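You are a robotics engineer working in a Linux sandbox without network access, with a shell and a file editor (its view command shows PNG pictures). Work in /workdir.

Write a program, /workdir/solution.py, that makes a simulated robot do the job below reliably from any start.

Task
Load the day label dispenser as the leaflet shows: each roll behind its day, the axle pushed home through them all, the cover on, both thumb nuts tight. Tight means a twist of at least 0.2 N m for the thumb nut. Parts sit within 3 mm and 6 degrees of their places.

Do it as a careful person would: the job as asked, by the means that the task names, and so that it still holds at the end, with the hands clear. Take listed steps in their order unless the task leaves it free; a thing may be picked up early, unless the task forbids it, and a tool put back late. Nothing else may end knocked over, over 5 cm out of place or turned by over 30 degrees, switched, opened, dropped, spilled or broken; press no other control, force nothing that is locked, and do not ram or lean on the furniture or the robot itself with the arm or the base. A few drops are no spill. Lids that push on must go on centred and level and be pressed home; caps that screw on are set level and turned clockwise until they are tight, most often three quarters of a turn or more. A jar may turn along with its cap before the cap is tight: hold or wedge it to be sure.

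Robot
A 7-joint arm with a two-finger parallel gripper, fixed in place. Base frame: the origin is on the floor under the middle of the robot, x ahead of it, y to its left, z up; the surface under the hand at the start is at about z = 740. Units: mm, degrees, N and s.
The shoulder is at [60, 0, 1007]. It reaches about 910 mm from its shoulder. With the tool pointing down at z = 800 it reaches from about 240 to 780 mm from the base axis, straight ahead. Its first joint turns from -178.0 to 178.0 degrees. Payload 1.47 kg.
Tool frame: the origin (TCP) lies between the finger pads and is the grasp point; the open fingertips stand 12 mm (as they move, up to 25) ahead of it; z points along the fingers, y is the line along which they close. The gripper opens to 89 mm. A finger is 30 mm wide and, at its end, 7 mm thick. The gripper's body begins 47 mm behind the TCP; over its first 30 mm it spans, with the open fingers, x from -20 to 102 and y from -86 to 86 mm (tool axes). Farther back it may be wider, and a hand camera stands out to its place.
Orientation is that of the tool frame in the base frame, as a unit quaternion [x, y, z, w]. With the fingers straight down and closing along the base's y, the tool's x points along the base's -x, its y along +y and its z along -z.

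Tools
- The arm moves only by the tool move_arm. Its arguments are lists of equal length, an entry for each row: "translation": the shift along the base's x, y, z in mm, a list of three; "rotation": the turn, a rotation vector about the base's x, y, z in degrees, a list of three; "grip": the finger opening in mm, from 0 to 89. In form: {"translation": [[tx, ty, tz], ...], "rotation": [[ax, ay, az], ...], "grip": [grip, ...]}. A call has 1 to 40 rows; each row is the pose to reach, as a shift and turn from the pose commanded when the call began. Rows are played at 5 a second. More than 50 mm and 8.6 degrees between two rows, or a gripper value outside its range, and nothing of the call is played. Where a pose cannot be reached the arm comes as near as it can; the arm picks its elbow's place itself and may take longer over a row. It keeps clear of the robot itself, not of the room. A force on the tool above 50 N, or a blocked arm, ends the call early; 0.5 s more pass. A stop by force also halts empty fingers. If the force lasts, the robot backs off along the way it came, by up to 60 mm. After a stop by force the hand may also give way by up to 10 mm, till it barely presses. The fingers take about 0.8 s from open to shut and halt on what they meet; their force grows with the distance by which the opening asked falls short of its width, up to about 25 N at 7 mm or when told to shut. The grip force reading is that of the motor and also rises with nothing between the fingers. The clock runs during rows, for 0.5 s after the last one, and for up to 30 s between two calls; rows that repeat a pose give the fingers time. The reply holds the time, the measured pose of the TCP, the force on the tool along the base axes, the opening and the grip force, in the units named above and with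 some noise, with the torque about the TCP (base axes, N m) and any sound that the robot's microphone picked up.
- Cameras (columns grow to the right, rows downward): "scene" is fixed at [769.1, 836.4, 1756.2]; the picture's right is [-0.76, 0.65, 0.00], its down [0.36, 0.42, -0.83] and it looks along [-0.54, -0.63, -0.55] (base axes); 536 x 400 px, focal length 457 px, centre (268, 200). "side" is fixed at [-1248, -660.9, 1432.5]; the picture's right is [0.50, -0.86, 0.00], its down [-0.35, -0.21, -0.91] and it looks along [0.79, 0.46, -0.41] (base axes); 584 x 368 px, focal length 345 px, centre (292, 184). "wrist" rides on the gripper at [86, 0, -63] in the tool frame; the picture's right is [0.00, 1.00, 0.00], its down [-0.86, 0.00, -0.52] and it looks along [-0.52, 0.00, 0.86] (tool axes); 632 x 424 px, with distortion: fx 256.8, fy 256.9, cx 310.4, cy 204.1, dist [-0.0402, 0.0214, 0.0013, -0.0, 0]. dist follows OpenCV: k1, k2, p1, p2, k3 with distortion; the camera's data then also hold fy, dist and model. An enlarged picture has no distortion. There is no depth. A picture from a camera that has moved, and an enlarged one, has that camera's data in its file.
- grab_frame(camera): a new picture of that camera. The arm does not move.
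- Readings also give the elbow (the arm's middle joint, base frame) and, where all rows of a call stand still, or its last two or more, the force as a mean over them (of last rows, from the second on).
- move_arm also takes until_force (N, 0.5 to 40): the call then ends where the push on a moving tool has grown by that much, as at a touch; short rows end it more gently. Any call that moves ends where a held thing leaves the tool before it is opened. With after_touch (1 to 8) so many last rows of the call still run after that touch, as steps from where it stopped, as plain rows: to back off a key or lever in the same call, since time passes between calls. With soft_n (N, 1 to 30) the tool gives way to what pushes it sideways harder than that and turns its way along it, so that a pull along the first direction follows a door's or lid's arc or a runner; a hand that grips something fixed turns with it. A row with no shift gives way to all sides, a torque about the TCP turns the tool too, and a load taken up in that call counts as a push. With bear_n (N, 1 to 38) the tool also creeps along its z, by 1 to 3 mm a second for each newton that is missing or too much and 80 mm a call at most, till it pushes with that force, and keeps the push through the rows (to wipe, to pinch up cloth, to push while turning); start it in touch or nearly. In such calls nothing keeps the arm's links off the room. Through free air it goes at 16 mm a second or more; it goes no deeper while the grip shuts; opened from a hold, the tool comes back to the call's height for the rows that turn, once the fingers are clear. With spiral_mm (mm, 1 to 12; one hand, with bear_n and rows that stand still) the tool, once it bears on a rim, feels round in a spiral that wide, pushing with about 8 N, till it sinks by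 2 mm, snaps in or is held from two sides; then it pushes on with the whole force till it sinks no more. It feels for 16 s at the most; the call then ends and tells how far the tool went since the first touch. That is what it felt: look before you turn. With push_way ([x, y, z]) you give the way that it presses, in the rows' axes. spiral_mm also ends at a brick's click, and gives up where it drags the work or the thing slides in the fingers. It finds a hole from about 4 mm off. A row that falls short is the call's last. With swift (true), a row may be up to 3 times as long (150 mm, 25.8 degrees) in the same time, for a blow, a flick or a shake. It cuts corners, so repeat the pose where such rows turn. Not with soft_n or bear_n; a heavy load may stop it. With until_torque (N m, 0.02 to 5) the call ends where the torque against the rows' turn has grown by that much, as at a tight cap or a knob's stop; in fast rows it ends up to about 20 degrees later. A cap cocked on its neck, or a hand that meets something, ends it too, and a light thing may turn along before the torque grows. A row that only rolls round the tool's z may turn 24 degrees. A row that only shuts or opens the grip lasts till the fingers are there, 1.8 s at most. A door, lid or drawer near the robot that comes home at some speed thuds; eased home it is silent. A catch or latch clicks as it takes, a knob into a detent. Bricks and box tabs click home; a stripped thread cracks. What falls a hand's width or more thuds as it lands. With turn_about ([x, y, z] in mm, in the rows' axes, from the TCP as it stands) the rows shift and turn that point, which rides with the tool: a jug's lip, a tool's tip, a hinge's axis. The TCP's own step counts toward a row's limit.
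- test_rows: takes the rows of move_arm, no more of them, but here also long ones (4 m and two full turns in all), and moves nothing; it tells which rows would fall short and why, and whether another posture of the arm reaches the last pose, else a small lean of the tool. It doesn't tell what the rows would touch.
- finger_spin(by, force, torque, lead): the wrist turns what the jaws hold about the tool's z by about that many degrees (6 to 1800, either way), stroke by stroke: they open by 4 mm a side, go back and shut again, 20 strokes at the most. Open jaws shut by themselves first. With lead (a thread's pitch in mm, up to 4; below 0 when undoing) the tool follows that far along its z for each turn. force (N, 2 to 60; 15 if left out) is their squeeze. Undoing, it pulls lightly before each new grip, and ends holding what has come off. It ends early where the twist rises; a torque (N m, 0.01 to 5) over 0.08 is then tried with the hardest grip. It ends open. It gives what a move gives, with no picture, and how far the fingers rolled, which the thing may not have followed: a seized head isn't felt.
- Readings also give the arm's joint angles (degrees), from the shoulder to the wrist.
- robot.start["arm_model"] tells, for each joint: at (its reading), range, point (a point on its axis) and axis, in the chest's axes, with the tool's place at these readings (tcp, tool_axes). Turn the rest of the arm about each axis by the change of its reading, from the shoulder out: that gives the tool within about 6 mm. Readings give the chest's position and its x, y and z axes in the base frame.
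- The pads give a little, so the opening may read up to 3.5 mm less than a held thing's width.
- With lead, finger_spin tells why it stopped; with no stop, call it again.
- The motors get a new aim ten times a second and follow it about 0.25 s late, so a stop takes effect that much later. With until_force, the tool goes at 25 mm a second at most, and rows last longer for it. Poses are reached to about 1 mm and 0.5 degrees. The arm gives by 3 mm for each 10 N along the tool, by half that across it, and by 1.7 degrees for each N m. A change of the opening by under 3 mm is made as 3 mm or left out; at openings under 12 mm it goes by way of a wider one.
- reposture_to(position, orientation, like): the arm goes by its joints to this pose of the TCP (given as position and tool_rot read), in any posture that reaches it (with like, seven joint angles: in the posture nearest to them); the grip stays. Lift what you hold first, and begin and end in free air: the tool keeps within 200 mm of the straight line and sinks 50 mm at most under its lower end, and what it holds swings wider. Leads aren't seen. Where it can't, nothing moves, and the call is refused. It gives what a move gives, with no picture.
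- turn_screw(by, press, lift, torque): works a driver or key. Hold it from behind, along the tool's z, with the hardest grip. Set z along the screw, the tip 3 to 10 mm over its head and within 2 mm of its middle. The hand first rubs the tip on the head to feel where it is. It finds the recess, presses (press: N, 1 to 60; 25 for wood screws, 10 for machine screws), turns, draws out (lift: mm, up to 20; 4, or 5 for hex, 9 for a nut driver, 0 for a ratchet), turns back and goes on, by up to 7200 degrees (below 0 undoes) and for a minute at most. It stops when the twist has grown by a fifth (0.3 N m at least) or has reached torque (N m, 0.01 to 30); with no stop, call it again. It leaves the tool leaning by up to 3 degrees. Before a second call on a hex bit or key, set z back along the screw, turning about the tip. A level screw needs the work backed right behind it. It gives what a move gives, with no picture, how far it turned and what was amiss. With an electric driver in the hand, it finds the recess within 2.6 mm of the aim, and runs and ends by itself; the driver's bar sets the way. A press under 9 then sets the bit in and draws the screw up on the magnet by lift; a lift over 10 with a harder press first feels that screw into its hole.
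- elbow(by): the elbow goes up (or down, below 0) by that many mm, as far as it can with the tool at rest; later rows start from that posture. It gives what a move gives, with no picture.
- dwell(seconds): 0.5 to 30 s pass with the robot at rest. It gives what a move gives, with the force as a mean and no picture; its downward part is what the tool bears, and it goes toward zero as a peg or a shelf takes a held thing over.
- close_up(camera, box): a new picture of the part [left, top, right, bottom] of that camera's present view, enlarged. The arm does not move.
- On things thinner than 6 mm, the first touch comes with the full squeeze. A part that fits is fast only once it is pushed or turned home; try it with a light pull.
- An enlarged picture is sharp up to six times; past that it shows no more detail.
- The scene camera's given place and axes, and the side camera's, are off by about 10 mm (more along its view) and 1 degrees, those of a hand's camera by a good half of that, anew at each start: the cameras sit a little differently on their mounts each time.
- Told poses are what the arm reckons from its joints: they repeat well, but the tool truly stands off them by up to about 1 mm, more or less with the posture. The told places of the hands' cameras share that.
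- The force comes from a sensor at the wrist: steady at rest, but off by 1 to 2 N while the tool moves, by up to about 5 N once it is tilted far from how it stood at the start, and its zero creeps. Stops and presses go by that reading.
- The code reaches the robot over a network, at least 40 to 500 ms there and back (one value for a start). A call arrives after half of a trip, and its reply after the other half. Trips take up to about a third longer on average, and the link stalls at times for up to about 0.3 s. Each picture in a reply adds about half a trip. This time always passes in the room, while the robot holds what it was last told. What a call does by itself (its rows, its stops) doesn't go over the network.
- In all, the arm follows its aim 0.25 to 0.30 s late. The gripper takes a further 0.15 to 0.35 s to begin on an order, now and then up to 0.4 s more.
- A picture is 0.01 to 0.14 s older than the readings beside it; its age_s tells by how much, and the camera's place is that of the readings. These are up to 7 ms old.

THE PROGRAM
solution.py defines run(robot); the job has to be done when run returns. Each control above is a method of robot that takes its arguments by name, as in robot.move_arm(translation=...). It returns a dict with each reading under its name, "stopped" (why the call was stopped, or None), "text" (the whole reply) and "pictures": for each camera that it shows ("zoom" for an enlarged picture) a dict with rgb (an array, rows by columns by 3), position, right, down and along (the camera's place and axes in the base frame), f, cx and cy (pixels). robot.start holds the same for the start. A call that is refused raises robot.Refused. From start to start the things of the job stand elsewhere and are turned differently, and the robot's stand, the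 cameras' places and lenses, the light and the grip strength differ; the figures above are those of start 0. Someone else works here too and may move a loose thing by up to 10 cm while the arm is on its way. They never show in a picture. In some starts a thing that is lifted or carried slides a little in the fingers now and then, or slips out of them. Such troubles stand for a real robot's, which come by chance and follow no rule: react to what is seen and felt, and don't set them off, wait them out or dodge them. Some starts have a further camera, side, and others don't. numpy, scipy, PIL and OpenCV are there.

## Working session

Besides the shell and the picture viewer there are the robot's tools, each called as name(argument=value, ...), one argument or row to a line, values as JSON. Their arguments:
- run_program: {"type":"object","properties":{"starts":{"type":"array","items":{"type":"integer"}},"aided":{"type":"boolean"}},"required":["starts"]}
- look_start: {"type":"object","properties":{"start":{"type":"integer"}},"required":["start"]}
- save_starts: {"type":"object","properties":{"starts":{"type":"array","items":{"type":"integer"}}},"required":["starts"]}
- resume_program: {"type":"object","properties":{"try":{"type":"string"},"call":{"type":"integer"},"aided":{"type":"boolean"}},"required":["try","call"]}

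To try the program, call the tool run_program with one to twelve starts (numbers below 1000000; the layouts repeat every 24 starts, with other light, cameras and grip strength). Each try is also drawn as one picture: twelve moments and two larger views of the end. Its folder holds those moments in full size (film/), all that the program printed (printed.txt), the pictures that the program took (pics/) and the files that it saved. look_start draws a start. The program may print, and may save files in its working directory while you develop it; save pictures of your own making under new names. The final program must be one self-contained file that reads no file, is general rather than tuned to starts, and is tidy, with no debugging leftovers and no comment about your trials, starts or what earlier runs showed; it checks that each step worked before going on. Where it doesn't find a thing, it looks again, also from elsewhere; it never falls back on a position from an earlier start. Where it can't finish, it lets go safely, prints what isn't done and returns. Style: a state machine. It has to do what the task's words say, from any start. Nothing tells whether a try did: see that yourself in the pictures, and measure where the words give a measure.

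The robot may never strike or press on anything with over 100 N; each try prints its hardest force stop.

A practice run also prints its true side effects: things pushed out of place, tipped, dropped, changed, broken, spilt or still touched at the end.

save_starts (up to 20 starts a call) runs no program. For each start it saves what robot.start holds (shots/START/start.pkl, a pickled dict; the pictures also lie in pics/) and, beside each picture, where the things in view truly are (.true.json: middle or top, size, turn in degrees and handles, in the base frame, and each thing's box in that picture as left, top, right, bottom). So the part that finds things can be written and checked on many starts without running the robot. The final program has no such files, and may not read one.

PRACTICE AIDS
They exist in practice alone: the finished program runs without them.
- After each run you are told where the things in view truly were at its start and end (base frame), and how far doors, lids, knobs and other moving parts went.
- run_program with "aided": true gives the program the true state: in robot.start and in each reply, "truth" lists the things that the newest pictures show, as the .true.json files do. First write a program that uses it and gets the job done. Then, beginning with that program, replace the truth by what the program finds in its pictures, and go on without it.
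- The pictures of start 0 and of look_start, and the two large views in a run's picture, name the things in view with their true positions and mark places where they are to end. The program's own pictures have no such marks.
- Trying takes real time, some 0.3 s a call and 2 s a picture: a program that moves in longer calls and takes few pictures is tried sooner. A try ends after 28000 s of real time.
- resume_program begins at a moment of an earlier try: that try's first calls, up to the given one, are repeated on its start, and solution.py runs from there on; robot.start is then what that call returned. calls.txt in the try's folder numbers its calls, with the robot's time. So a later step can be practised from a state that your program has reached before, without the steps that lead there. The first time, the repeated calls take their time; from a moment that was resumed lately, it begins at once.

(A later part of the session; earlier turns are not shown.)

```bash
cd /workdir && cat src/a_base.py src/b_view.py
```

```text
"""Loads the day label dispenser: seven rolls, the axle, the cover and two thumb nuts.

The day strip on the dispenser gives the dispenser's frame and calibrates the
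hand camera.  That frame has its origin on the table under the middle of the
axle, u along the axle toward MON, v toward the day strip and z up.  A state
machine then looks for each part, fits it, and checks it before going on.
Units: mm, degrees, N.
"""
from collections import namedtuple
from functools import lru_cache
from itertools import product

import cv2
import numpy as np
from scipy.ndimage import gaussian_filter1d, grey_dilation
from scipy.optimize import least_squares
from scipy.spatial.transform import Rotation

# The arm and its hand.
SHOULDER = np.array([60.0, 0.0, 1007.0])
ARM_SPAN = 641.0            # shoulder to wrist centre, with the elbow still a little bent
WRIST_BACK, WRIST_SIDE = 247.0, 76.0
LENS = np.array([86.0, 0.0, -63.0])
LENS_ALONG = np.array([-0.517, 0.0, 0.856])
MOUNT_SPREAD = np.array([4.0, 4.0, 9.0, 0.6, 0.6, 0.6])     # how far the camera may sit from its told place
TABLE_NOMINAL = 740.0
OPEN = 89.0

# The dispenser, in its own frame.
DAYS = ('blue', 'yellow', 'red', 'brown', 'green', 'orange', 'black')
BAY_U = 93.0 - 31.0 * np.arange(7)
BASE_TOP = 20.0
LABEL_V, LABEL_Z, LABEL_HALF = 43.8, 20.4, (13.5, 9.7)
WALL_IN, WALL_OUT, WALL_HALF, WALL_TOP = 110.0, 123.5, 30.0, 77.5
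BORE_Z = 46.0
STUD_U, STUD_TOP = 117.0, 95.5
TRAY_TOP = 4.0
EASEL_FOOT, EASEL_SLOPE = -150.0, 0.675
AXLE_REST = np.array([0.0, 101.0, 17.0])

# The loose parts.
ROLL_R, ROLL_HALF, CORE_R = 26.0, 12.5, 12.5
AXLE_HALF, ROD_R, KNOB_R, KNOB_LENGTH = 131.0, 5.0, 11.0, 20.0
AXLE_DIP = 0.023             # the slope of the axle as it lies on its knob and its tip
COVER_HALF = np.array([130.0, 28.0, 3.0])
NUT_R, NUT_HALF = 13.5, 8.0

EX, EY, EZ = np.eye(3)


def unit(v):
    return v / np.linalg.norm(v, axis=-1, keepdims=True)


def wrap(angle):
    return (angle + 180.0) % 360.0 - 180.0


def turn(vector):
    """The matrix of a rotation vector in degrees."""
    return Rotation.from_rotvec(vector, degrees=True).as_matrix()


def turn_between(start, end):
    """The rotation vector, in degrees, that takes one orientation to another."""
    return Rotation.from_matrix(end @ start.T).as_rotvec(degrees=True)


def level(heading):
    """The horizontal unit vector with this heading."""
    return np.array([np.cos(np.radians(heading)), np.sin(np.radians(heading)), 0.0])


def heading_of(v):
    return float(np.degrees(np.arctan2(v[1], v[0])))


def attitude(heading, lean=0.0, side=0.0):
    """A tool orientation: fingers down with the camera toward `heading`, then the
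    fingers swung toward that heading by `lean` and to the left of it by `side`."""
    x = level(heading)
    y = np.cross(-EZ, x)
    return turn(lean * y) @ turn(side * x) @ np.column_stack([x, y, -EZ])


def split(R):
    """An orientation as the heading of the upright tool and the tilt that follows."""
    axis = np.cross(-EZ, R[:, 2])
    size = np.linalg.norm(axis)
    tilt = axis / max(size, 1e-9) * np.degrees(np.arctan2(size, -R[2, 2]))
    return heading_of((turn(-tilt) @ R)[:, 0]), tilt


def azimuth(p):
    return heading_of(p - SHOULDER)


def from_shoulder(p, R):
    """The way from the shoulder to the TCP in tool axes; poses may be stacked."""
    return np.moveaxis(np.einsum('...i,...ij->...j', p - SHOULDER, R), -1, 0)


def stretch(p, R):
    """How far the wrist centre is from the shoulder at this tool pose."""
    x, y, z = from_shoulder(p, R)
    return np.hypot(z - WRIST_BACK, np.hypot(x, y) - WRIST_SIDE)


def wrist_roll(p, R):
    """Roughly the last joint's angle: zero with the camera facing away from the shoulder."""
    x, y, _ = from_shoulder(p, R)
    return np.degrees(np.arctan2(y, x))


def in_reach(p, R, margin=0.0):
    x, y, _ = from_shoulder(p, R)
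    span = stretch(p, R)
    return (span > 190.0) & (span < ARM_SPAN - margin) & (np.abs(wrist_roll(p, R)) < 155.0) & (np.hypot(x, y) > 150.0)


def lean_into_reach(p, R):
    """The orientation, tipped away from the shoulder as far as the reach demands."""
    axis = np.cross(level(azimuth(p)), EZ)
    for angle in np.arange(0.0, 70.0, 1.0):
        tipped = turn(angle * axis) @ R
        if stretch(p, tipped) <= ARM_SPAN:
            return tipped
    return R


def tip_ahead(opening):
    """How far the fingertips stand ahead of the TCP: they swing on 55 mm links."""
    return float(np.sqrt(55.0 ** 2 - (opening / 2.0 - 9.0) ** 2) - 29.9)


class Frame:
    """A rigid placement: `out` takes its coordinates to the parent's, `into` back."""

    def __init__(self, origin, axes):
        self.origin, self.axes = np.asarray(origin, float), np.asarray(axes, float)

    def out(self, points):
        return np.asarray(points, float) @ self.axes.T + self.origin

    def into(self, points):
        return (np.asarray(points, float) - self.origin) @ self.axes

    def carry(self, inner):
        return Frame(self.out(inner.origin), self.axes @ inner.axes)

    def holding(self, other):
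        return Frame(self.into(other.origin), self.axes.T @ other.axes)

    def inverse(self):
        return Frame(self.into(np.zeros(3)), self.axes.T)

    def moved(self, by):
        return Frame(self.origin + by, self.axes)

    def backed(self, distance):
        return self.moved(-distance * self.axes[:, 2])

    def spun(self, vector):
        """Turned about its own origin, by a rotation vector in its own axes."""
        return Frame(self.origin, self.axes @ turn(vector))

    @property
    def heading(self):
        return heading_of(self.axes[:, 0])


WORLD = Frame(np.zeros(3), np.eye(3))


def flat_frame(origin, heading):
    return Frame(origin, turn(heading * EZ))


def axis_frame(origin, axis):
    """The frame with this first axis whose second axis is level."""
    x = unit(np.asarray(axis, float))
    y = unit(np.cross(EZ, x)) if abs(x[2]) < 0.999 else unit(EY - x * x[1])
    return Frame(origin, np.column_stack([x, y, np.cross(x, y)]))


class Trouble(Exception):
    """A step did not work out; the state machine decides what follows."""


class Hand:
    """The arm and gripper, driven by absolute poses."""

    def __init__(self, robot):
        self.robot = robot
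        self.grip = OPEN
        self.note(robot.start)
        self.aim_p, self.aim_R = self.p, self.R

    def note(self, reply):
        self.reply = reply
        self.p = np.array(reply['position'], float)
        self.R = Rotation.from_quat(reply['tool_rot']).as_matrix()
        self.roll = -float(reply['joint angles'][-1])
        self.width = float(reply['grip_width'])
        self.force = np.array(reply.get('mean force', reply['force']), float)
        self.moment = np.array(reply['moment'], float)

    def resync(self, reply):
        """Takes over a reply after which the arm's aim is no longer the last row."""
        self.note(reply)
        self.aim_p, self.aim_R = self.p, self.R

    @property
    def frame(self):
        return Frame(self.p, self.R)

    @property
    def squeezing(self):
        return self.width > self.grip + 2.5

    def play(self, poses, grip=None, **options):
        """Runs through the poses; tells whether it got to the last without a stop."""
        if grip is not None:
            self.grip = float(np.clip(grip, 0.0, OPEN))
        for first in range(0, len(poses), 40):
            part = poses[first:first + 40]
            reply = self.robot.move_arm(
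                translation=[(p - self.aim_p).tolist() for p, _ in part],
                rotation=[turn_between(self.aim_R, R).tolist() for _, R in part],
                grip=[self.grip] * len(part), **options)
            if reply['stopped'] or 'out of reach' in reply['text']:
                start_p, start_R = self.aim_p, self.aim_R
                way, spin = part[-1][0] - start_p, turn_between(start_R, part[-1][1])
                self.resync(reply)
                if "row's line" in (reply['stopped'] or '') and way @ way > 0.01:
                    share = (self.p - start_p) @ way / (way @ way)
                    self.aim_p, self.aim_R = start_p + share * way, turn(share * spin) @ start_R
                return False
            self.note(reply)
            self.aim_p, self.aim_R = part[-1]
        return True

    def line(self, p=None, R=None, step=30.0, rest=0, **options):
        """Goes straight to a pose, by `step` mm a row, and stays for `rest` rows."""
        p = self.aim_p if p is None else np.asarray(p, float)
        R = self.aim_R if R is None else R
        shift, spin = p - self.aim_p, turn_between(self.aim_R, R)
        n = int(np.ceil(max(np.linalg.norm(shift) / step, np.linalg.norm(spin) / min(7.0, step), 1)))
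        parts = [(i + 1) / n for i in range(n)] + [1.0] * rest
        return self.play([(self.aim_p + k * shift, turn(k * spin) @ self.aim_R) for k in parts], **options)

    def shift(self, by, **options):
        return self.line(self.aim_p + by, **options)

    def swing(self, start, end, step, wound):
        """Poses from one to another around the shoulder; `wound` tells roughly how the wrist is rolled at both."""
        (p0, R0), (p1, R1) = start, end
        (h0, tilt0), (h1, tilt1) = split(R0), split(R1)
        a0, da = azimuth(p0), wrap(azimuth(p1) - azimuth(p0))
        roll0, roll1 = wound + wrap(np.array([h0 - a0, h1 - a0 - da]) - wound)
        r0, r1 = (np.linalg.norm((p - SHOULDER)[:2]) for p in (p0, p1))
        length = np.linalg.norm([r1 - r0, np.radians(da) * max(r0, r1), p1[2] - p0[2]])
        angle = abs(roll1 - roll0 + da) + np.linalg.norm(tilt1 - tilt0)
        n = int(np.ceil(max(length / step, angle / 6.0, 1)))
        poses = []
        for k in np.arange(1, n) / n:
            p = SHOULDER + (r0 + k * (r1 - r0)) * level(a0 + k * da)
            p[2] = p0[2] + k * (p1[2] - p0[2])
            R = turn(tilt0 + k * (tilt1 - tilt0)) @ attitude(a0 + k * da + roll0 + k * (roll1 - roll0))
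            poses.append((p, lean_into_reach(p, R)))
        return poses + [(p1, R1)]

    def route(self, p, R, height, step=40.0):
        """The way to a pose, no lower than `height` while it goes across: its rise, crossing and descent."""
        ends = [(self.aim_p, self.aim_R), (np.asarray(p, float), R)]
        above = [np.array([q[0], q[1], max(q[2], height)]) for q, _ in ends]
        stops = [ends[0]] + [(q, lean_into_reach(q, Q)) for q, (_, Q) in zip(above, ends)] + [ends[1]]
        wound, legs = np.array([self.roll, self.roll, 0.0, 0.0]), []
        for leg, (start, end) in enumerate(zip(stops, stops[1:])):
            poses = [start]
            for q, Q in self.swing(start, end, step, wound[leg:leg + 2]):
                q0, Q0 = poses[-1]
                spin = turn_between(Q0, Q)
                n = int(np.ceil(max(np.linalg.norm(spin) / 8.0, np.linalg.norm(q - q0) / 48.0, 1)))
                poses += [(q0 + (q - q0) * k / n, turn(spin * k / n) @ Q0) for k in range(1, n + 1)]
            legs.append(poses[1:])
        return legs

    def travel(self, legs, grip=None):
        if not self.play(sum(legs, []) + legs[-1][-1:] * 2, grip=grip):
            raise Trouble('the arm was stopped on its way: %s' % (self.reply['stopped'] or 'out of reach'))
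        self.trim()

    def trim(self):
        """In free air: takes out what has crept in between the aim and the reading."""
        p, R = self.aim_p, self.aim_R
        if np.abs(self.p - p).max() > 1.2 or np.linalg.norm(turn_between(self.R, R)) > 0.45:
            self.aim_p, self.aim_R = self.p, self.R
            self.line(p, R, rest=1)

    def raise_elbow(self):
        self.note(self.robot.elbow(by=300.0))

        self.line(grip=opening, rest=3)

    def feel(self):
        """The steady force on the tool."""
        self.line(rest=2)
        return self.force


class View:
    """An enlarged picture of the hand camera, with the camera's corrected place."""

    def __init__(self, picture, tool, opening, mount, within=WORLD, tint=None):
        self.rgb = picture['rgb']
        self.f = float(picture['f'])
        self.centre = np.array([picture['cx'], picture['cy']], float) - 0.5
        left, _, right = np.linalg.svd(np.column_stack([picture[k] for k in ('right', 'down', 'along')]))
        self.told = within.holding(Frame(picture['position'], left @ right))
        self.tool, self.opening = within.holding(tool), opening
        self.remount(mount)
        self.free = self.clear_of_fingers(1.2 if mount.origin.any() else 7.0)
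        smooth = cv2.GaussianBlur(self.rgb.astype(np.float32), (0, 0), 0.8)
        self.white = white_of(smooth, self.free) if tint is None else tint
        self.colour = (smooth / self.white).astype(np.float32)
        self.hue, self.sat, self.val = cv2.split(cv2.cvtColor(self.colour, cv2.COLOR_RGB2HSV))

    def remount(self, mount):
        self.camera = self.told.carry(mount)

    def project(self, points, camera=None):
        q = (camera or self.camera).into(points)
        return q[..., :2] / np.maximum(q[..., 2:], 1.0) * self.f + self.centre

    def rays(self, pixels):
        q = (np.asarray(pixels, float) - self.centre) / self.f
        return unit(np.concatenate([q, np.ones_like(q[..., :1])], -1) @ self.camera.axes.T)

    def on_level(self, pixels, z):
        """Where the pixels' rays meet the level plane at height z."""
        rays = self.rays(pixels)
        return self.camera.origin + rays * (z - self.camera.origin[2]) / np.minimum(rays[..., 2:], -1e-3)

    def scale_at(self, point):
        """Pixels to the millimetre at a point."""
        return self.f / max(self.camera.into(point)[2], 1.0)

    def outline(self, points):
        """The mask of the convex outline of a set of points."""
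        mask = np.zeros(self.rgb.shape[:2], np.uint8)
        pixels = np.clip(self.project(points), -4000, 4000)
        cv2.fillConvexPoly(mask, cv2.convexHull(np.round(pixels * 4).astype(np.int32)), 1, shift=2)
        return mask.astype(bool)

    def clear_of_fingers(self, margin):
        tip, inner = tip_ahead(self.opening), self.opening / 2.0
        blocks = [((-20, 20), (-52, 52), (-75, -47))]
        for s in (-1, 1):
            blocks.append(((-15, 15), (s * inner, s * (inner + 7)), (tip - 42, tip)))
            blocks.append(((-8, 8), (s * inner, s * (inner + 13)), (tip - 42, tip - 8)))
            blocks.append(((-15, 15), (s * min(inner - 2, 14), s * (inner + 42)), (tip - 80, tip - 56)))
            blocks.append(((-15, 15), (s * (inner - 3), s * (inner + 24)), (tip - 58, tip - 38)))
        free = np.ones(self.rgb.shape[:2], bool)
        for spans in blocks:
            free &= ~self.outline(self.tool.out(corners(*[(min(a) - margin, max(a) + margin) for a in spans])))
        return free

    def sample(self, image, pixels):
        """The image at the pixels (rows by columns by 2); NaN where it does not show the scene."""
        pixels = np.clip(pixels, -10, 5000).astype(np.float32)
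        x, y = pixels[..., 0], pixels[..., 1]
        values = cv2.remap(image.astype(np.float32), x, y, cv2.INTER_LINEAR)
        seen = cv2.remap(self.free.astype(np.float32), x, y, cv2.INTER_LINEAR) > 0.99
        values[~seen] = np.nan
        return values

    def hued(self, middle, width):
        return bell(wrap(self.hue - middle), 0.0, width)

    def plan(self, image, frame, us, vs, z):
        """The image as laid flat on the plane z of a frame; rows follow vs, columns us."""
        u, v = np.meshgrid(us, vs)
        return self.sample(image, self.project(frame.out(np.dstack([u, v, np.full_like(u, z)]))))


def corners(xs, ys, zs):
    return np.array([(x, y, z) for x in xs for y in ys for z in zs], float)


def bell(x, middle, width):
    return np.exp(-0.5 * ((x - middle) / width) ** 2)


def ramp(x, low, high):
    return np.clip((x - low) / (high - low), 0.0, 1.0)


def white_of(rgb, free):
    """The colour of a picture's bright neutral surfaces, which is mostly the table's."""
    top, low = rgb.max(2), rgb.min(2)
    plain = free & (top - low < 0.22 * top) & (top < 253)
    if plain.sum() < 500:
        return np.full(3, 230.0)
    plain &= top >= np.percentile(top[plain], 60)
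    return np.median(rgb[plain], axis=0)


HUES = {'blue': (220, 16), 'yellow': (55, 10), 'red': (358, 9), 'green': (135, 18), 'orange': (27, 9)}


def label_maps(view):
    """How much each pixel looks like each of the brightly coloured day labels."""
    return {name: view.hued(*hue) * ramp(view.sat, 0.1, 0.3) for name, hue in HUES.items()}


def find_strip(view, centre, half, headings, res):
    """Searches around `centre` for the row of day labels: (score, the dispenser's frame)."""
    ground = flat_frame(centre, 0.0)
    steps = np.arange(-half, half + res / 2, res)
    size = max(3, int(14 / res) | 1)
    maps = {}
    for name, image in label_maps(view).items():
        flat = np.nan_to_num(view.plan(image, ground, steps, steps, BASE_TOP))
        maps[name] = np.log(cv2.blur(flat, (size, size)) + 0.03)
    best = (-np.inf, None)
    for heading in headings:
        total = 0.0
        for name, image in maps.items():
            dx, dy, _ = BAY_U[DAYS.index(name)] * level(heading) / res
            total = total + cv2.warpAffine(image, np.array([[1, 0, -dx], [0, 1, -dy]]), image.shape[::-1],
                                           borderValue=np.log(0.03))
        total = cv2.GaussianBlur(total, (0, 0), 2.5 / res)
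        row, col = np.unravel_index(total.argmax(), total.shape)
        if total[row, col] > best[0]:
            origin = ground.out([steps[col], steps[row], 0.0]) - LABEL_V * level(heading + 90)
            best = (total[row, col], flat_frame(origin, heading))
    return float(np.exp(best[0] / len(maps))), best[1]


def steps_along(profiles, offsets, span):
    """For each row of profiles, where it rises most steeply and by how much."""
    slope = np.nan_to_num(profiles[:, 2 * span:] - profiles[:, :-2 * span], nan=-1e3)
    peak = np.clip(slope.argmax(1), 1, slope.shape[1] - 2)
    rows = np.arange(len(slope))
    before, at, after = (slope[rows, peak + k] for k in (-1, 0, 1))
    fine = np.clip(0.5 * (after - before) / np.maximum(2 * at - before - after, 1e-6), -1, 1)
    inside = (at >= before) & (at >= after) & (np.minimum(before, after) > -1e3)
    return offsets[peak + span] + fine * (offsets[1] - offsets[0]), np.where(inside, at, 0.0)


def sightings(view, frame, points, normals, found, good):
    """Packs what a view shows of the labels: their points and normals, the pixel normals and the pixels found."""
    good = good & ~behind_walls(frame.into(view.camera.origin), points)
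    pixels = view.project(frame.out(found))
    tangent = unit(view.project(frame.out(found + np.cross(EZ, normals))) - pixels)
    across = tangent[:, ::-1] * [1, -1] / view.scale_at(frame.out([0, LABEL_V, BASE_TOP]))
    return points[good], normals[good], across[good], pixels[good]


def label_middles(view, frame, reach):
    """Measures the middles of the brightly coloured labels."""
    points, found, good = [], [], []
    us, vs = (np.arange(-half - reach, half + reach, 0.5) for half in LABEL_HALF)
    for name, image in label_maps(view).items():
        middle = np.array([BAY_U[DAYS.index(name)], LABEL_V, LABEL_Z])
        flat = np.nan_to_num(view.plan(image, frame, middle[0] + us, middle[1] + vs, LABEL_Z))
        flat = cv2.GaussianBlur(cv2.blur(flat, (55, 39), borderType=cv2.BORDER_CONSTANT), (0, 0), 4.0)
        row, col = np.unravel_index(flat.argmax(), flat.shape)
        points += [middle] * 2
        found += [middle + [us[col], vs[row], 0.0]] * 2
        good += [flat[row, col] > 0.25] * 2
    return sightings(view, frame, np.array(points), np.tile([EX, EY], (len(HUES), 1)), np.array(found), np.array(good))


def label_edges(view, frame, reach):
    """Measures the borders of all labels."""
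    points, normals = [], []
    for u in BAY_U:
        for s in (-1, 1):
            for k in np.linspace(-0.75, 0.75, 5):
                points += [(u + s * LABEL_HALF[0], LABEL_V + k * LABEL_HALF[1], LABEL_Z),
                           (u + k * LABEL_HALF[0], LABEL_V + s * LABEL_HALF[1], LABEL_Z)]
                normals += [s * EX, s * EY]
    points, normals = np.array(points), np.array(normals)
    offsets = np.arange(-reach - 0.6, reach + 0.65, 0.1)
    darkest = cv2.GaussianBlur(view.rgb.min(2).astype(np.float32), (0, 0), 0.7)
    profiles = view.sample(darkest, view.project(frame.out(points[:, None] + offsets[:, None] * normals[:, None])))
    offset, strength = steps_along(profiles, offsets, 5)
    good = (strength > 18) & np.isfinite(profiles).all(1)
    return sightings(view, frame, points, normals, points + offset[:, None] * normals, good)


def behind_walls(eye, points, margin=4.0):
    """Which of the points (dispenser frame) an end wall hides from the eye."""
    k = np.linspace(0.03, 0.6, 40)[:, None, None]
    u, v, z = np.abs(points + k * (eye - points)).transpose(2, 0, 1)
    return ((u > WALL_IN - margin) & (u < WALL_OUT + margin) & (v < WALL_HALF + margin)
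            & (z < WALL_TOP + margin)).any(0)


def calibrate(views, guesses):
    """Fits the camera's mount and the dispenser's frame to the label borders in all views.

    Also gives the share of the borders found, and how far any one view had to be shifted.
    """
    start = guesses[0]

    def unpack(x):
        return (Frame(x[:3], turn(x[3:6])), flat_frame(start.origin + x[6:9], start.heading + x[9]),
                x[11:].reshape(-1, 3))

    def misfit(x):
        mount, frame, wobble = unpack(x)
        parts = []
        for view, (points, normals, across, pixels), off in zip(views, edges, wobble):
            seen = view.project(frame.out(points + x[10] * normals) + off, view.told.carry(mount))
            parts.append(((seen - pixels) * across).sum(1))
        return np.concatenate(parts)

    def beliefs(x):
        return np.concatenate([x[:6] / MOUNT_SPREAD, [start.origin[2] + x[8] - TABLE_NOMINAL, x[10] / 0.2], x[11:] / shake])

    x = np.zeros(11 + 3 * len(views))
    for measure, reach, noise, shake in ((label_middles, 20.0, 1.0, 0.3), (label_edges, 2.2, 0.4, 0.7),
                                         (label_edges, 1.2, 0.25, 0.3), (label_edges, 1.0, 0.2, 0.2)):
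        edges = [measure(view, guess, reach) for view, guess in zip(views, guesses)]
        root = 1.0
        for _ in range(4):
            x = least_squares(lambda x: np.append(root * misfit(x) / noise, beliefs(x)), x, x_scale='jac', max_nfev=6).x
            root = 1.0 / np.hypot(1.0, misfit(x) / noise)
        mount, frame, wobble = unpack(x)
        for view in views:
            view.remount(mount)
        guesses = [frame.moved(off) for off in wobble]
    gaps = np.abs(misfit(x))
    return mount, frame, float(np.sum(gaps < 0.3)) / (20 * len(DAYS) * len(views)), float(np.abs(wobble).max())


class Eye:
    """The hand camera."""

    def __init__(self, robot, hand):
        self.robot, self.hand = robot, hand
        self.mount, self.within, self.tint = WORLD, WORLD, None
        picture = robot.start['pictures']['wrist']
        self.size = np.array(picture['rgb'].shape[1::-1], float)
        self.f, self.centre = picture['f'], np.array([picture['cx'], picture['cy']])
        self.in_tool = hand.frame.holding(View(picture, hand.frame, hand.width, self.mount).told)

    def look(self, points=None):
        """A picture, enlarged to the given points if there are any."""
        low, high = np.zeros(2), self.size
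        if points is not None:
            q = self.hand.frame.carry(self.in_tool).carry(self.mount).into(self.within.out(points))
            q = q[:, :2] / np.maximum(q[:, 2:], 1.0)
            pixels = np.clip(q * (1 - 0.02 * np.minimum((q ** 2).sum(1), 1.5))[:, None] * self.f + self.centre, 0, self.size)
            part = np.clip((np.ptp(pixels, axis=0) / self.size).max(), 1 / 6.0, 1.0)
            low = np.clip((pixels.min(0) + pixels.max(0) - part * self.size) / 2, 0, (1 - part) * self.size)
            high = low + part * self.size
        reply = self.robot.close_up(camera='wrist', box=[int(k) for k in (*low, *high)])
        return View(reply['pictures']['zoom'], self.hand.frame, self.hand.width, self.mount, self.within, self.tint)


def viewpoint(target, distance, R, off_axis=0.0):
    """The TCP that shows the target at this distance, `off_axis` degrees clear of the picture's middle."""
    return target - R @ (LENS + distance * turn(off_axis * EY) @ LENS_ALONG)
```

```bash
cd /workdir && cat src/c_room.py src/d_parts.py
```

```text
def outside(excess):
    """The signed distance to a box, from how far a point lies beyond it along each axis."""
    return np.sqrt(sum(np.maximum(k, 0.0) ** 2 for k in excess)) + np.minimum(np.maximum.reduce(excess), 0.0)


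def block(us, vs, zs):
    return lambda points: outside([np.abs(points[..., k] - (low + high) / 2) - (high - low) / 2
                                   for k, (low, high) in enumerate((us, vs, zs))])


def easel(foot):
    """The room behind the dispenser that is left to the leaflet, which leans back from v = foot."""
    def distance(points):
        u, v, z = np.moveaxis(points, -1, 0)
        return np.max([(v + EASEL_SLOPE * z - foot) / np.hypot(1.0, EASEL_SLOPE), z - 275.0, -470.0 - u], axis=0)
    return distance


FIXTURES = [block((-122.5, 122.5), (-36, 56), (0, BASE_TOP)),
            block((-WALL_IN, WALL_IN), (-22.5, 22.5), (0, 36)),
            block((WALL_IN, WALL_OUT), (-WALL_HALF, WALL_HALF), (0, WALL_TOP)),
            block((-WALL_OUT, -WALL_IN), (-WALL_HALF, WALL_HALF), (0, WALL_TOP)),
            *[block((u - 5, u + 5), (-5, 5), (0, STUD_TOP)) for u in (STUD_U, -STUD_U)],
            block((-400, -179), (-86, 65), (0, TRAY_TOP)),                       # the rolls' tray
            *[block((-396, -183), (v - 2, v + 2), (0, 14)) for v in (-73, -30, 12, 56)],
            block((-75, 75), (-107, -91), (0, 5)),                              # the cover's rest
            *[block((u - 5, u + 5), (-136, -66), (0, 12)) for u in (-80, 80)],
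            block((-75, 75), (93, 109), (0, 5)),                                # the axle's rest
            *[block((u - 6, u + 6), (89, 113), (0, 22)) for u in (-80, 80)],
            lambda points: points[..., 2] + 0.5]


def skin(xs, ys, zs, gap):
    """Points over the surface of a box."""
    spans = [np.linspace(a, b, int(np.ceil(abs(b - a) / gap)) + 1) for a, b in (xs, ys, zs)]
    grid = np.stack(np.meshgrid(*spans, indexing='ij'), -1)
    inner = np.zeros(grid.shape[:3], bool)
    inner[1:-1, 1:-1, 1:-1] = True
    return grid[~inner]


HAND_BODY = np.vstack([skin((-20, 20), (-50, 50), (-77, -47), 8), skin((-30, 30), (-52, 52), (-110, -77), 12),
                       skin((-52, 42), (-45, 45), (-150, -90), 14), skin((-45, 45), (-58, 45), (-290, -150), 22),
                       skin((24, 104), (-18, 18), (-84, -47), 8), skin((35, 80), (-8, 8), (-120, -78), 12)])


def finger_points(opening):
    tip, inner = tip_ahead(opening), opening / 2.0
    finger = [skin((-15, 15), (inner, inner + 7), (tip - 42, tip), 4)]
    for up, out in ((8, 12), (18, 14), (30, 18), (42, 23), (54, 28), (62, 37), (70, 45), (85, 42)):
        knuckle = 0.1 * (OPEN - opening) * ramp(up, 42.0, 62.0)
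        finger.append(skin((-8, 8), (inner + 7, inner + out + knuckle), (tip - up, tip - up), 6))
    finger = np.vstack(finger)
    return np.vstack([finger, finger * [1, -1, 1]])


@lru_cache(maxsize=64)
def hand_points(opening):
    """Points over the gripper and wrist, in the tool frame."""
    return np.vstack([finger_points(opening), HAND_BODY])


def clearance(points, obstacles):
    """How far points of the dispenser frame stay from the obstacles."""
    return min(float(distance(points).min()) for distance in obstacles)


def lathe(*rings):
    """Points on circles about the first axis, each given as (place along it, radius)."""
    a = np.linspace(0.0, 2 * np.pi, 60, endpoint=False)
    return np.vstack([np.column_stack([np.full(len(a), x), r * np.cos(a), r * np.sin(a)]) for x, r in rings])


class Solid:
    """A convex piece of a part: a body of revolution about the first axis, or a box."""

    def __init__(self, points):
        self.points = points
        self.round = len(points) > 8
        low, high = points.min(0), points.max(0)
        self.middle, self.half = (low + high) / 2, (high - low) / 2
        along = np.linspace(low[0], high[0], int(self.half[0] / 4.0) + 2)
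        self.skin = lathe(*[(x, self.half[1]) for x in along])[::5] if self.round else skin(*zip(low, high), 10.0)

    def distance(self, points):
        x, y, z = np.moveaxis(np.abs(points - self.middle), -1, 0)
        return outside([k - half for k, half in zip((x, np.hypot(y, z)) if self.round else (x, y, z), self.half)])

    def outline(self, eye, gap):
        """Points along its outline as seen from the eye, and the outline's direction at each."""
        rays = unit(self.points - eye)
        facing = axis_frame(eye, rays.mean(0)).into(self.points)
        flat = (facing[:, 1:] / np.maximum(facing[:, :1], 1.0) * 1000.0).astype(np.float32)
        order = cv2.convexHull(flat, clockwise=False, returnPoints=False).ravel()
        loop = self.points[np.append(order, order[0])]
        run = np.append(0.0, np.cumsum(np.linalg.norm(np.diff(loop, axis=0), axis=1)))
        places = np.arange(gap / 2, run[-1], gap)
        piece = np.searchsorted(run, places) - 1
        along = unit(np.diff(loop, axis=0))[piece]
        return loop[piece] + along * (places - run[piece])[:, None], along


SHAPES = {
    'roll': [Solid(lathe(*[(s * (ROLL_HALF - k), ROLL_R - 0.7 + k) for s in (-1, 1) for k in (0.0, 0.7)]))],
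    'axle': [Solid(lathe((-AXLE_HALF, KNOB_R - 2.2), (2.2 - AXLE_HALF, KNOB_R), (KNOB_LENGTH - AXLE_HALF, KNOB_R))),
             Solid(lathe((KNOB_LENGTH - AXLE_HALF, ROD_R), (AXLE_HALF - 5.0, ROD_R), (AXLE_HALF, 3.0)))],
    'cover': [Solid(corners((-1, 1), (-1, 1), (-1, 0.5)) * COVER_HALF)],
    'nut': [Solid(lathe((-NUT_HALF, 7.0), (-2.5, NUT_R), (NUT_HALF, NUT_R)))],
}


class Part:
    """A loose part and its pose in the dispenser's frame, as far as that is known."""

    def __init__(self, kind, name, seat=None):
        self.kind, self.name, self.seat = kind, name, seat
        self.pose = None
        self.lost_at = None
        self.bad_grips = []
        self.done = False

    def __str__(self):
        return self.kind if self.name == self.kind else '%s %s' % (self.name, self.kind)

    def lose(self):
        """Gives up its pose, keeping only where to begin the search."""
        if self.pose is not None:
            self.lost_at, self.pose = self.pose.origin, None

    @property
    def solids(self):
        return SHAPES[self.kind]

    @property
    def points(self):
        return np.vstack([solid.points for solid in self.solids])

    @property
    def skin(self):
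        """Points all over it, a few mm apart."""
        return np.vstack([solid.skin for solid in self.solids])

    def distance(self, points, pose=None):
        inside = (pose or self.pose).into(points)
        return np.min([solid.distance(inside) for solid in self.solids], axis=0)

    def focus(self, pose):
        """The point by which it is looked at: its middle, or that of the axle's knob."""
        return pose.out(self.solids[0].middle if self.kind == 'axle' else np.zeros(3))

    def around(self, pose, margin):
        """The corners of a box around the part at this pose; of the axle, around its knob's end."""
        if self.kind == 'axle':
            return pose.out(corners((-AXLE_HALF - margin, -50.0), (-20.0 - margin, 20.0 + margin), (0.0,)))
        return pose.out(corners(*zip(self.points.min(0) - margin, self.points.max(0) + margin)))

    def resting_height(self, pose):
        """How high its middle is if it lies like this on the table, the tray, the dispenser's base or the cover's rest."""
        u, v, _ = pose.origin
        if self.kind == 'cover':
            return 15.0 if abs(v + 101.0) < 35.0 and abs(u) < 80.0 else COVER_HALF[2]
        ground = TRAY_TOP if -400 < u < -179 and -86 < v < 65 else BASE_TOP if abs(u) < WALL_IN and -36 < v < 56 else 0.0
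        return ground + pose.origin[2] - pose.out(self.points)[:, 2].min()

    def turn_onto(self, pose, goal):
        """The least turn, as a rotation vector, that makes the part at `pose` lie as at `goal`."""
        if self.kind == 'cover':
            return min((turn_between(pose.axes, goal.spun(angle * EZ).axes) for angle in (0, 180)), key=np.linalg.norm)
        axis, aim = pose.axes[:, 0], goal.axes[:, 0]
        aim = -aim if self.kind == 'roll' and axis @ aim < 0 else aim
        across = np.cross(axis, aim)
        size = np.linalg.norm(across)
        return across / max(size, 1e-9) * np.degrees(np.arctan2(size, axis @ aim))

    def lies_at(self, pose, goal, distance=3.0, angle=6.0):
        return (np.linalg.norm(pose.origin - goal.origin) < distance
                and np.linalg.norm(self.turn_onto(pose, goal)) < angle)

    def likeness(self, view):
        """How much each pixel looks like this part; it falls by about one across its outline."""
        if self.kind == 'cover':
            gleam = ramp(view.rgb.min(2).astype(np.float32), 232.0, 248.0) * ramp(view.val, 1.04, 1.12)
            return np.maximum(view.hued(213, 25) * ramp(view.sat, 0.03, 0.17) * ramp(view.val, 0.4, 0.6), gleam)
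        if self.kind in ('nut', 'axle'):
            return -0.6 * np.log(view.val + 0.1)
        if self.name == 'black':
            red, green, blue = cv2.split(view.colour)
            tinge = np.maximum(np.abs(green - red), np.abs(blue - green) - 0.03) / (view.val + 0.08)
            image = (ramp(view.val, 0.75, 0.4) + ramp(view.val, 0.35, 0.1)) / 2.0 * ramp(tinge, 0.2, 0.06)
        else:
            image = view.hued(*ROLL_HUES[self.name]) * ramp(view.sat, *((0.3, 0.55) if self.name == 'blue' else (0.1, 0.35)))
        own_label = corners((-14.5, 14.5), (LABEL_V - 10.7, LABEL_V + 10.7), (LABEL_Z,)) + self.seat.origin * EX
        return np.where(view.outline(own_label), np.nan, image)


ROLL_HUES = dict(HUES, brown=(23, 10))


def disc(pixels):
    return cv2.getStructuringElement(cv2.MORPH_ELLIPSE, (int(min(pixels, 120.0)) | 1,) * 2)


def tray_colour(view):
    return view.hued(188, 22) * ramp(view.sat, 0.08, 0.34)


def hidden(points, eye, obstacles, skip=0.0):
    """Which points have an obstacle between them and the eye, farther off than `skip`."""
    way = eye - points
    steps = np.arange(skip + 1.0, 150.0, 4.0)[:, None, None]
    along = points + np.minimum(steps, np.linalg.norm(way, axis=1)[:, None]) * unit(way)
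    return np.any([(distance(along) < 0.8).any(0) for distance in obstacles], axis=0) if obstacles else np.zeros(len(points), bool)


def sharp_steps(profiles):
    """Profiles that fall at each sharp step of the given ones, up or down, and ignore soft shading."""
    slope = np.nan_to_num(np.diff(profiles, prepend=profiles[:, :1]))
    slope = gaussian_filter1d(slope, 1.5) - gaussian_filter1d(slope, 6.0)
    return 0.0 * profiles - 2.0 * np.cumsum(np.abs(slope), axis=1)


def visible_outline(view, image, part, pose, obstacles):
    """The points of a part's outline that a view shows, their pixels and their outward normals in pixels to the mm."""
    eye = pose.into(view.camera.origin)
    points, along = [], []
    for solid in part.solids:
        p, t = solid.outline(eye, max(1.5, solid.half.max() / 50.0))
        alone = ~hidden(p, eye, [other.distance for other in part.solids if other is not solid])
        points.append(p[alone])
        along.append(t[alone])
    points, along = np.vstack(points), np.vstack(along)
    places = pose.out(points)
    pixels, depth = view.project(places), view.camera.into(places)[:, 2:]
    keep = np.isfinite(view.sample(image, pixels[None])[0]) & (depth[:, 0] > 20.0)
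    keep[keep] = ~hidden(places[keep], view.camera.origin, obstacles, 3.0)
    normals = unit(view.project(pose.out(points + 0.2 * along))[keep] - pixels[keep])[:, ::-1] * [1, -1]
    return points[keep], pixels[keep], normals * view.f / depth[keep]


class Outline:
    """The visible outline of a part at a pose in some views, and how their images fall across it within `reach` mm."""

    def __init__(self, views, images, part, pose, reach, obstacles):
        seen = [(view, image, *visible_outline(view, image, part, pose, obstacles)) for view, image in zip(views, images)]
        seen = [entry for entry in seen if len(entry[2]) >= 12]
        if not seen:
            raise Trouble('too little of the %s is in view' % part)
        self.views, images, self.points, pixels, normals = zip(*seen)
        self.pixels, scale = np.vstack(pixels), np.linalg.norm(np.vstack(normals), axis=1, keepdims=True)
        self.across = np.vstack(normals) / scale ** 2
        span = max(min(0.15 * reach, 0.8), 1.5 / np.median(scale))
        self.offsets = np.arange(-reach - span, reach + 1.1 * span, span / 4.0)
        profiles, sides = [], []
        for number, (view, image, points, pixels, normals) in enumerate(seen):
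            profiles.append(view.sample(image, pixels[:, None] + self.offsets[:, None] * normals[:, None]))
            lengthwise = np.diff(view.project(pose.out(points.mean(0) + [0 * EX, EX])), axis=0)[0]
            angle = np.arctan2(*normals.T) - np.arctan2(*lengthwise)
            sides.append(4 * number + np.round(angle / (np.pi / 2)).astype(int) % 4)
        self.profiles, self.side = np.vstack(profiles), np.concatenate(sides)
        self.shiny = (part.kind == 'axle') & (np.vstack(self.points)[:, 0] > KNOB_LENGTH - AXLE_HALF + 0.01)
        self.profiles[self.shiny] = sharp_steps(self.profiles[self.shiny])
        self.edge, self.fall = steps_along(-self.profiles, self.offsets, 4)
        self.weight = 1.0 / np.sqrt(np.bincount(self.side)[self.side])

    def shifts(self, pose):
        """How far each point moves outward, in mm, if the part takes another pose."""
        pixels = np.vstack([view.project(pose.out(points)) for view, points in zip(self.views, self.points)])
        return ((pixels - self.pixels) * self.across).sum(1)

    def votes(self, shifts, blur):
        """For each row of shifts, how much of the shifted outline lies on edges, give or take `blur` mm."""
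        gap = self.offsets[1] - self.offsets[0]
        edges = np.tanh(np.maximum(np.nan_to_num(self.profiles[:, :-8] - self.profiles[:, 8:]), 0.0) / 0.25)
        near = np.arange(-int(blur / gap), int(blur / gap) + 1) * gap / blur
        edges = grey_dilation(edges, structure=-0.8 * np.abs(near)[None], mode='constant')
        places = np.round((shifts - self.offsets[4]) / gap).astype(int)
        inside = (places >= 0) & (places < edges.shape[1])
        values = edges[np.arange(len(edges)), np.clip(places, 0, edges.shape[1] - 1)] * inside
        return values @ self.weight / self.weight.sum()


SCATTER = np.random.default_rng(0).uniform(-1.0, 1.0, (4000, 6))


def fit_outline(part, pose, views, spread, obstacles=(), axes=np.eye(3), pivot=None, sides=3):
    """Moves the part until its outline lies on the edges in the views.

    `spread` tells how far it may be off: mm along and degrees about the `axes`.
    Gives the pose and the share of the outline found there, as a mean over its
    four sides in each view, of which so many must show.  The axle's shiny rod only adds to its knob's share.
    """
    images = [part.likeness(view) for view in views]
    pivot = part.focus(pose) if pivot is None else pivot
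    pixel = 1.0 / views[0].scale_at(pivot)
    spread = np.append(spread, 0.1 + 0.6 * pixel)       # the last unknown is how much blur swells the outline

    def placed(x):
        spin = turn(axes @ (x * spread)[3:6])
        return Frame(pivot + axes @ (x * spread)[:3] + spin @ (pose.origin - pivot), spin @ pose.axes)

    def gaps(x):
        return outline.shifts(placed(x)) + x[6] * spread[6] - outline.edge

    try:
        outline = Outline(views, images, part, pose, 1.3 * spread[:3].max() + 2.0, obstacles)
        slopes = np.array([outline.shifts(placed(step)) for step in np.eye(7)[:6]])
        best = np.zeros((1, 6))
        for scale in (1.0, 0.4, 0.15):
            tries = np.vstack([best, best[np.arange(len(SCATTER)) % len(best)] + scale * SCATTER])
            votes = outline.votes(tries @ slopes, 0.3 + 0.3 * scale * spread[:3].max()) - 0.02 * (tries ** 2).sum(1)
            best = tries[np.argsort(-votes)[:10]]
        x = np.append(best[0], 0.0)
        for reach in (2.0, 1.2, 1.0):
            reach = max(reach, 2.0 * pixel)
            outline = Outline(views, images, part, placed(x), reach, obstacles)
            weight = ramp(outline.fall, 0.03, 0.3) * outline.weight
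            for _ in range(3):
                root = np.sqrt(weight / (1.0 + (gaps(x) / (0.1 + 0.2 * reach)) ** 2)) / 0.5
                x = least_squares(lambda x: np.append(root * gaps(x), 2.0 * x), x, max_nfev=3).x
    except Trouble:
        return pose, 0.0
    found = (outline.fall > 0.08) & (np.abs(gaps(x)) < max(0.8, 1.2 * pixel))
    dull = [~outline.shiny & (outline.side == k) for k in range(4 * len(views))]
    shares = [found[side].mean() for side in dull if side.sum() >= 4]
    return placed(x), float(np.sum(shares) / max(len(shares), sides) + 0.7 * found[outline.shiny].sum() / max(outline.shiny.sum(), 30))


def spread_axes(count):
    """So many directions, spread evenly over the upper half of a sphere."""
    z = (np.arange(count) + 0.5) / count
    return [np.sqrt(1.0 - h * h) * level(137.508 * k) + h * EZ for k, h in enumerate(z)]


def match_silhouettes(part, place, views):
    """Tries all axes and all places nearby: the pose in which a round part stands out best in all views."""
    images = [part.likeness(view) for view in views]
    images = [np.nan_to_num(np.where(view.free, image, np.nan), nan=np.nanmedian(image)) for view, image in zip(views, images)]
    for reach, gap, count in ((51.0, 3.0, 50), (12.0, 1.0, 200)):
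        steps = np.arange(-reach, reach + 0.1, gap)
        places = place + np.stack(np.meshgrid(steps, steps, steps), -1).reshape(-1, 3)
        shrunk = [(view, 1.0 / view.scale_at(place)) for view in views]
        smalls = [cv2.resize(image.astype(np.float32), None, fx=k, fy=k, interpolation=cv2.INTER_AREA)
                  for image, (_, k) in zip(images, shrunk)]
        cells = [np.clip((view.project(places) + 0.5) * k, 0, np.array(small.shape[::-1]) - 1).astype(int).T
                 for small, (view, k) in zip(smalls, shrunk)]
        best, band = (-np.inf, None), disc(5.0 + 2.0 * gap)
        for axis in spread_axes(count):
            total = 0.0
            for small, (view, k), (cols, rows) in zip(smalls, shrunk, cells):
                points = (view.project(axis_frame(place, axis).out(part.points)) - view.project(place)) * k + 40.0
                shape = cv2.fillConvexPoly(np.zeros((81, 81), np.float32), cv2.convexHull(np.round(points * 4).astype(np.int32)), 1, shift=2)
                inner, outer = shape - cv2.erode(shape, band), cv2.dilate(shape, band) - shape
                total = total + cv2.filter2D(small, -1, inner / inner.sum() - outer / outer.sum(), borderType=cv2.BORDER_REPLICATE)[rows, cols]
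            best = max(best, (total.max(), axis_frame(places[total.argmax()], axis)), key=lambda match: match[0])
        place = best[1].origin
    return best[1]


def collar_evidence(pose, views):
    """Above zero if the views show a nut's bright collar where this pose has it, below if they show none there."""
    evidence = 0.0
    for view in views:
        facing = -unit(pose.into(view.camera.origin))[0]
        collar, shoulder = (np.nan_to_num(view.sample(view.val, view.project(pose.out(lathe(circle)))[None])) + 0.03
                            for circle in ((-NUT_HALF, 5.0), (-2.5, 11.0)))
        evidence += max(facing - 0.2, 0.0) * np.log(np.percentile(collar, 40) / np.percentile(shoulder, 40) / 1.6)
    return evidence


def fit_anyhow(part, guess, views, obstacles):
    """Fits a part that lies near the guess in any way: its pose and the share of its outline found."""
    def fit(pose, spread):
        return fit_outline(part, pose, views, spread, obstacles, pose.axes, sides=2 * len(views) + 1)

    if part.kind == 'axle':
        fits = [fit(guess.moved(height * EZ), (12, 12, 8, 0.01, 6, 4)) for height in (0.0, 8.0, 16.0)]
        return fit(max(fits, key=lambda fit: fit[1])[0], (3, 3, 3, 0.01, 2, 2))
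    if part.kind == 'cover':
        fits = [fit(guess.moved(0.25 * abs(tilt) * EZ).spun(tilt * EX), (10, 12, 12, 12, 8, 3)) for tilt in (0, 20, -20, 40, -40)]
        return fit(max(fits, key=lambda fit: fit[1])[0], (3, 3, 3, 5, 2, 1))
    pose = match_silhouettes(part, guess.origin + 10.0 * EZ, views)
    poses = [pose] if part.kind == 'roll' else [pose, pose.moved(5.5 * pose.axes[:, 0]).spun(180.0 * EZ)]
    return max((fit(pose, (4, 3, 3, 0.01, 12, 12)) for pose in poses), key=lambda fit: fit[1] + 0.3 * collar_evidence(fit[0], views))
```

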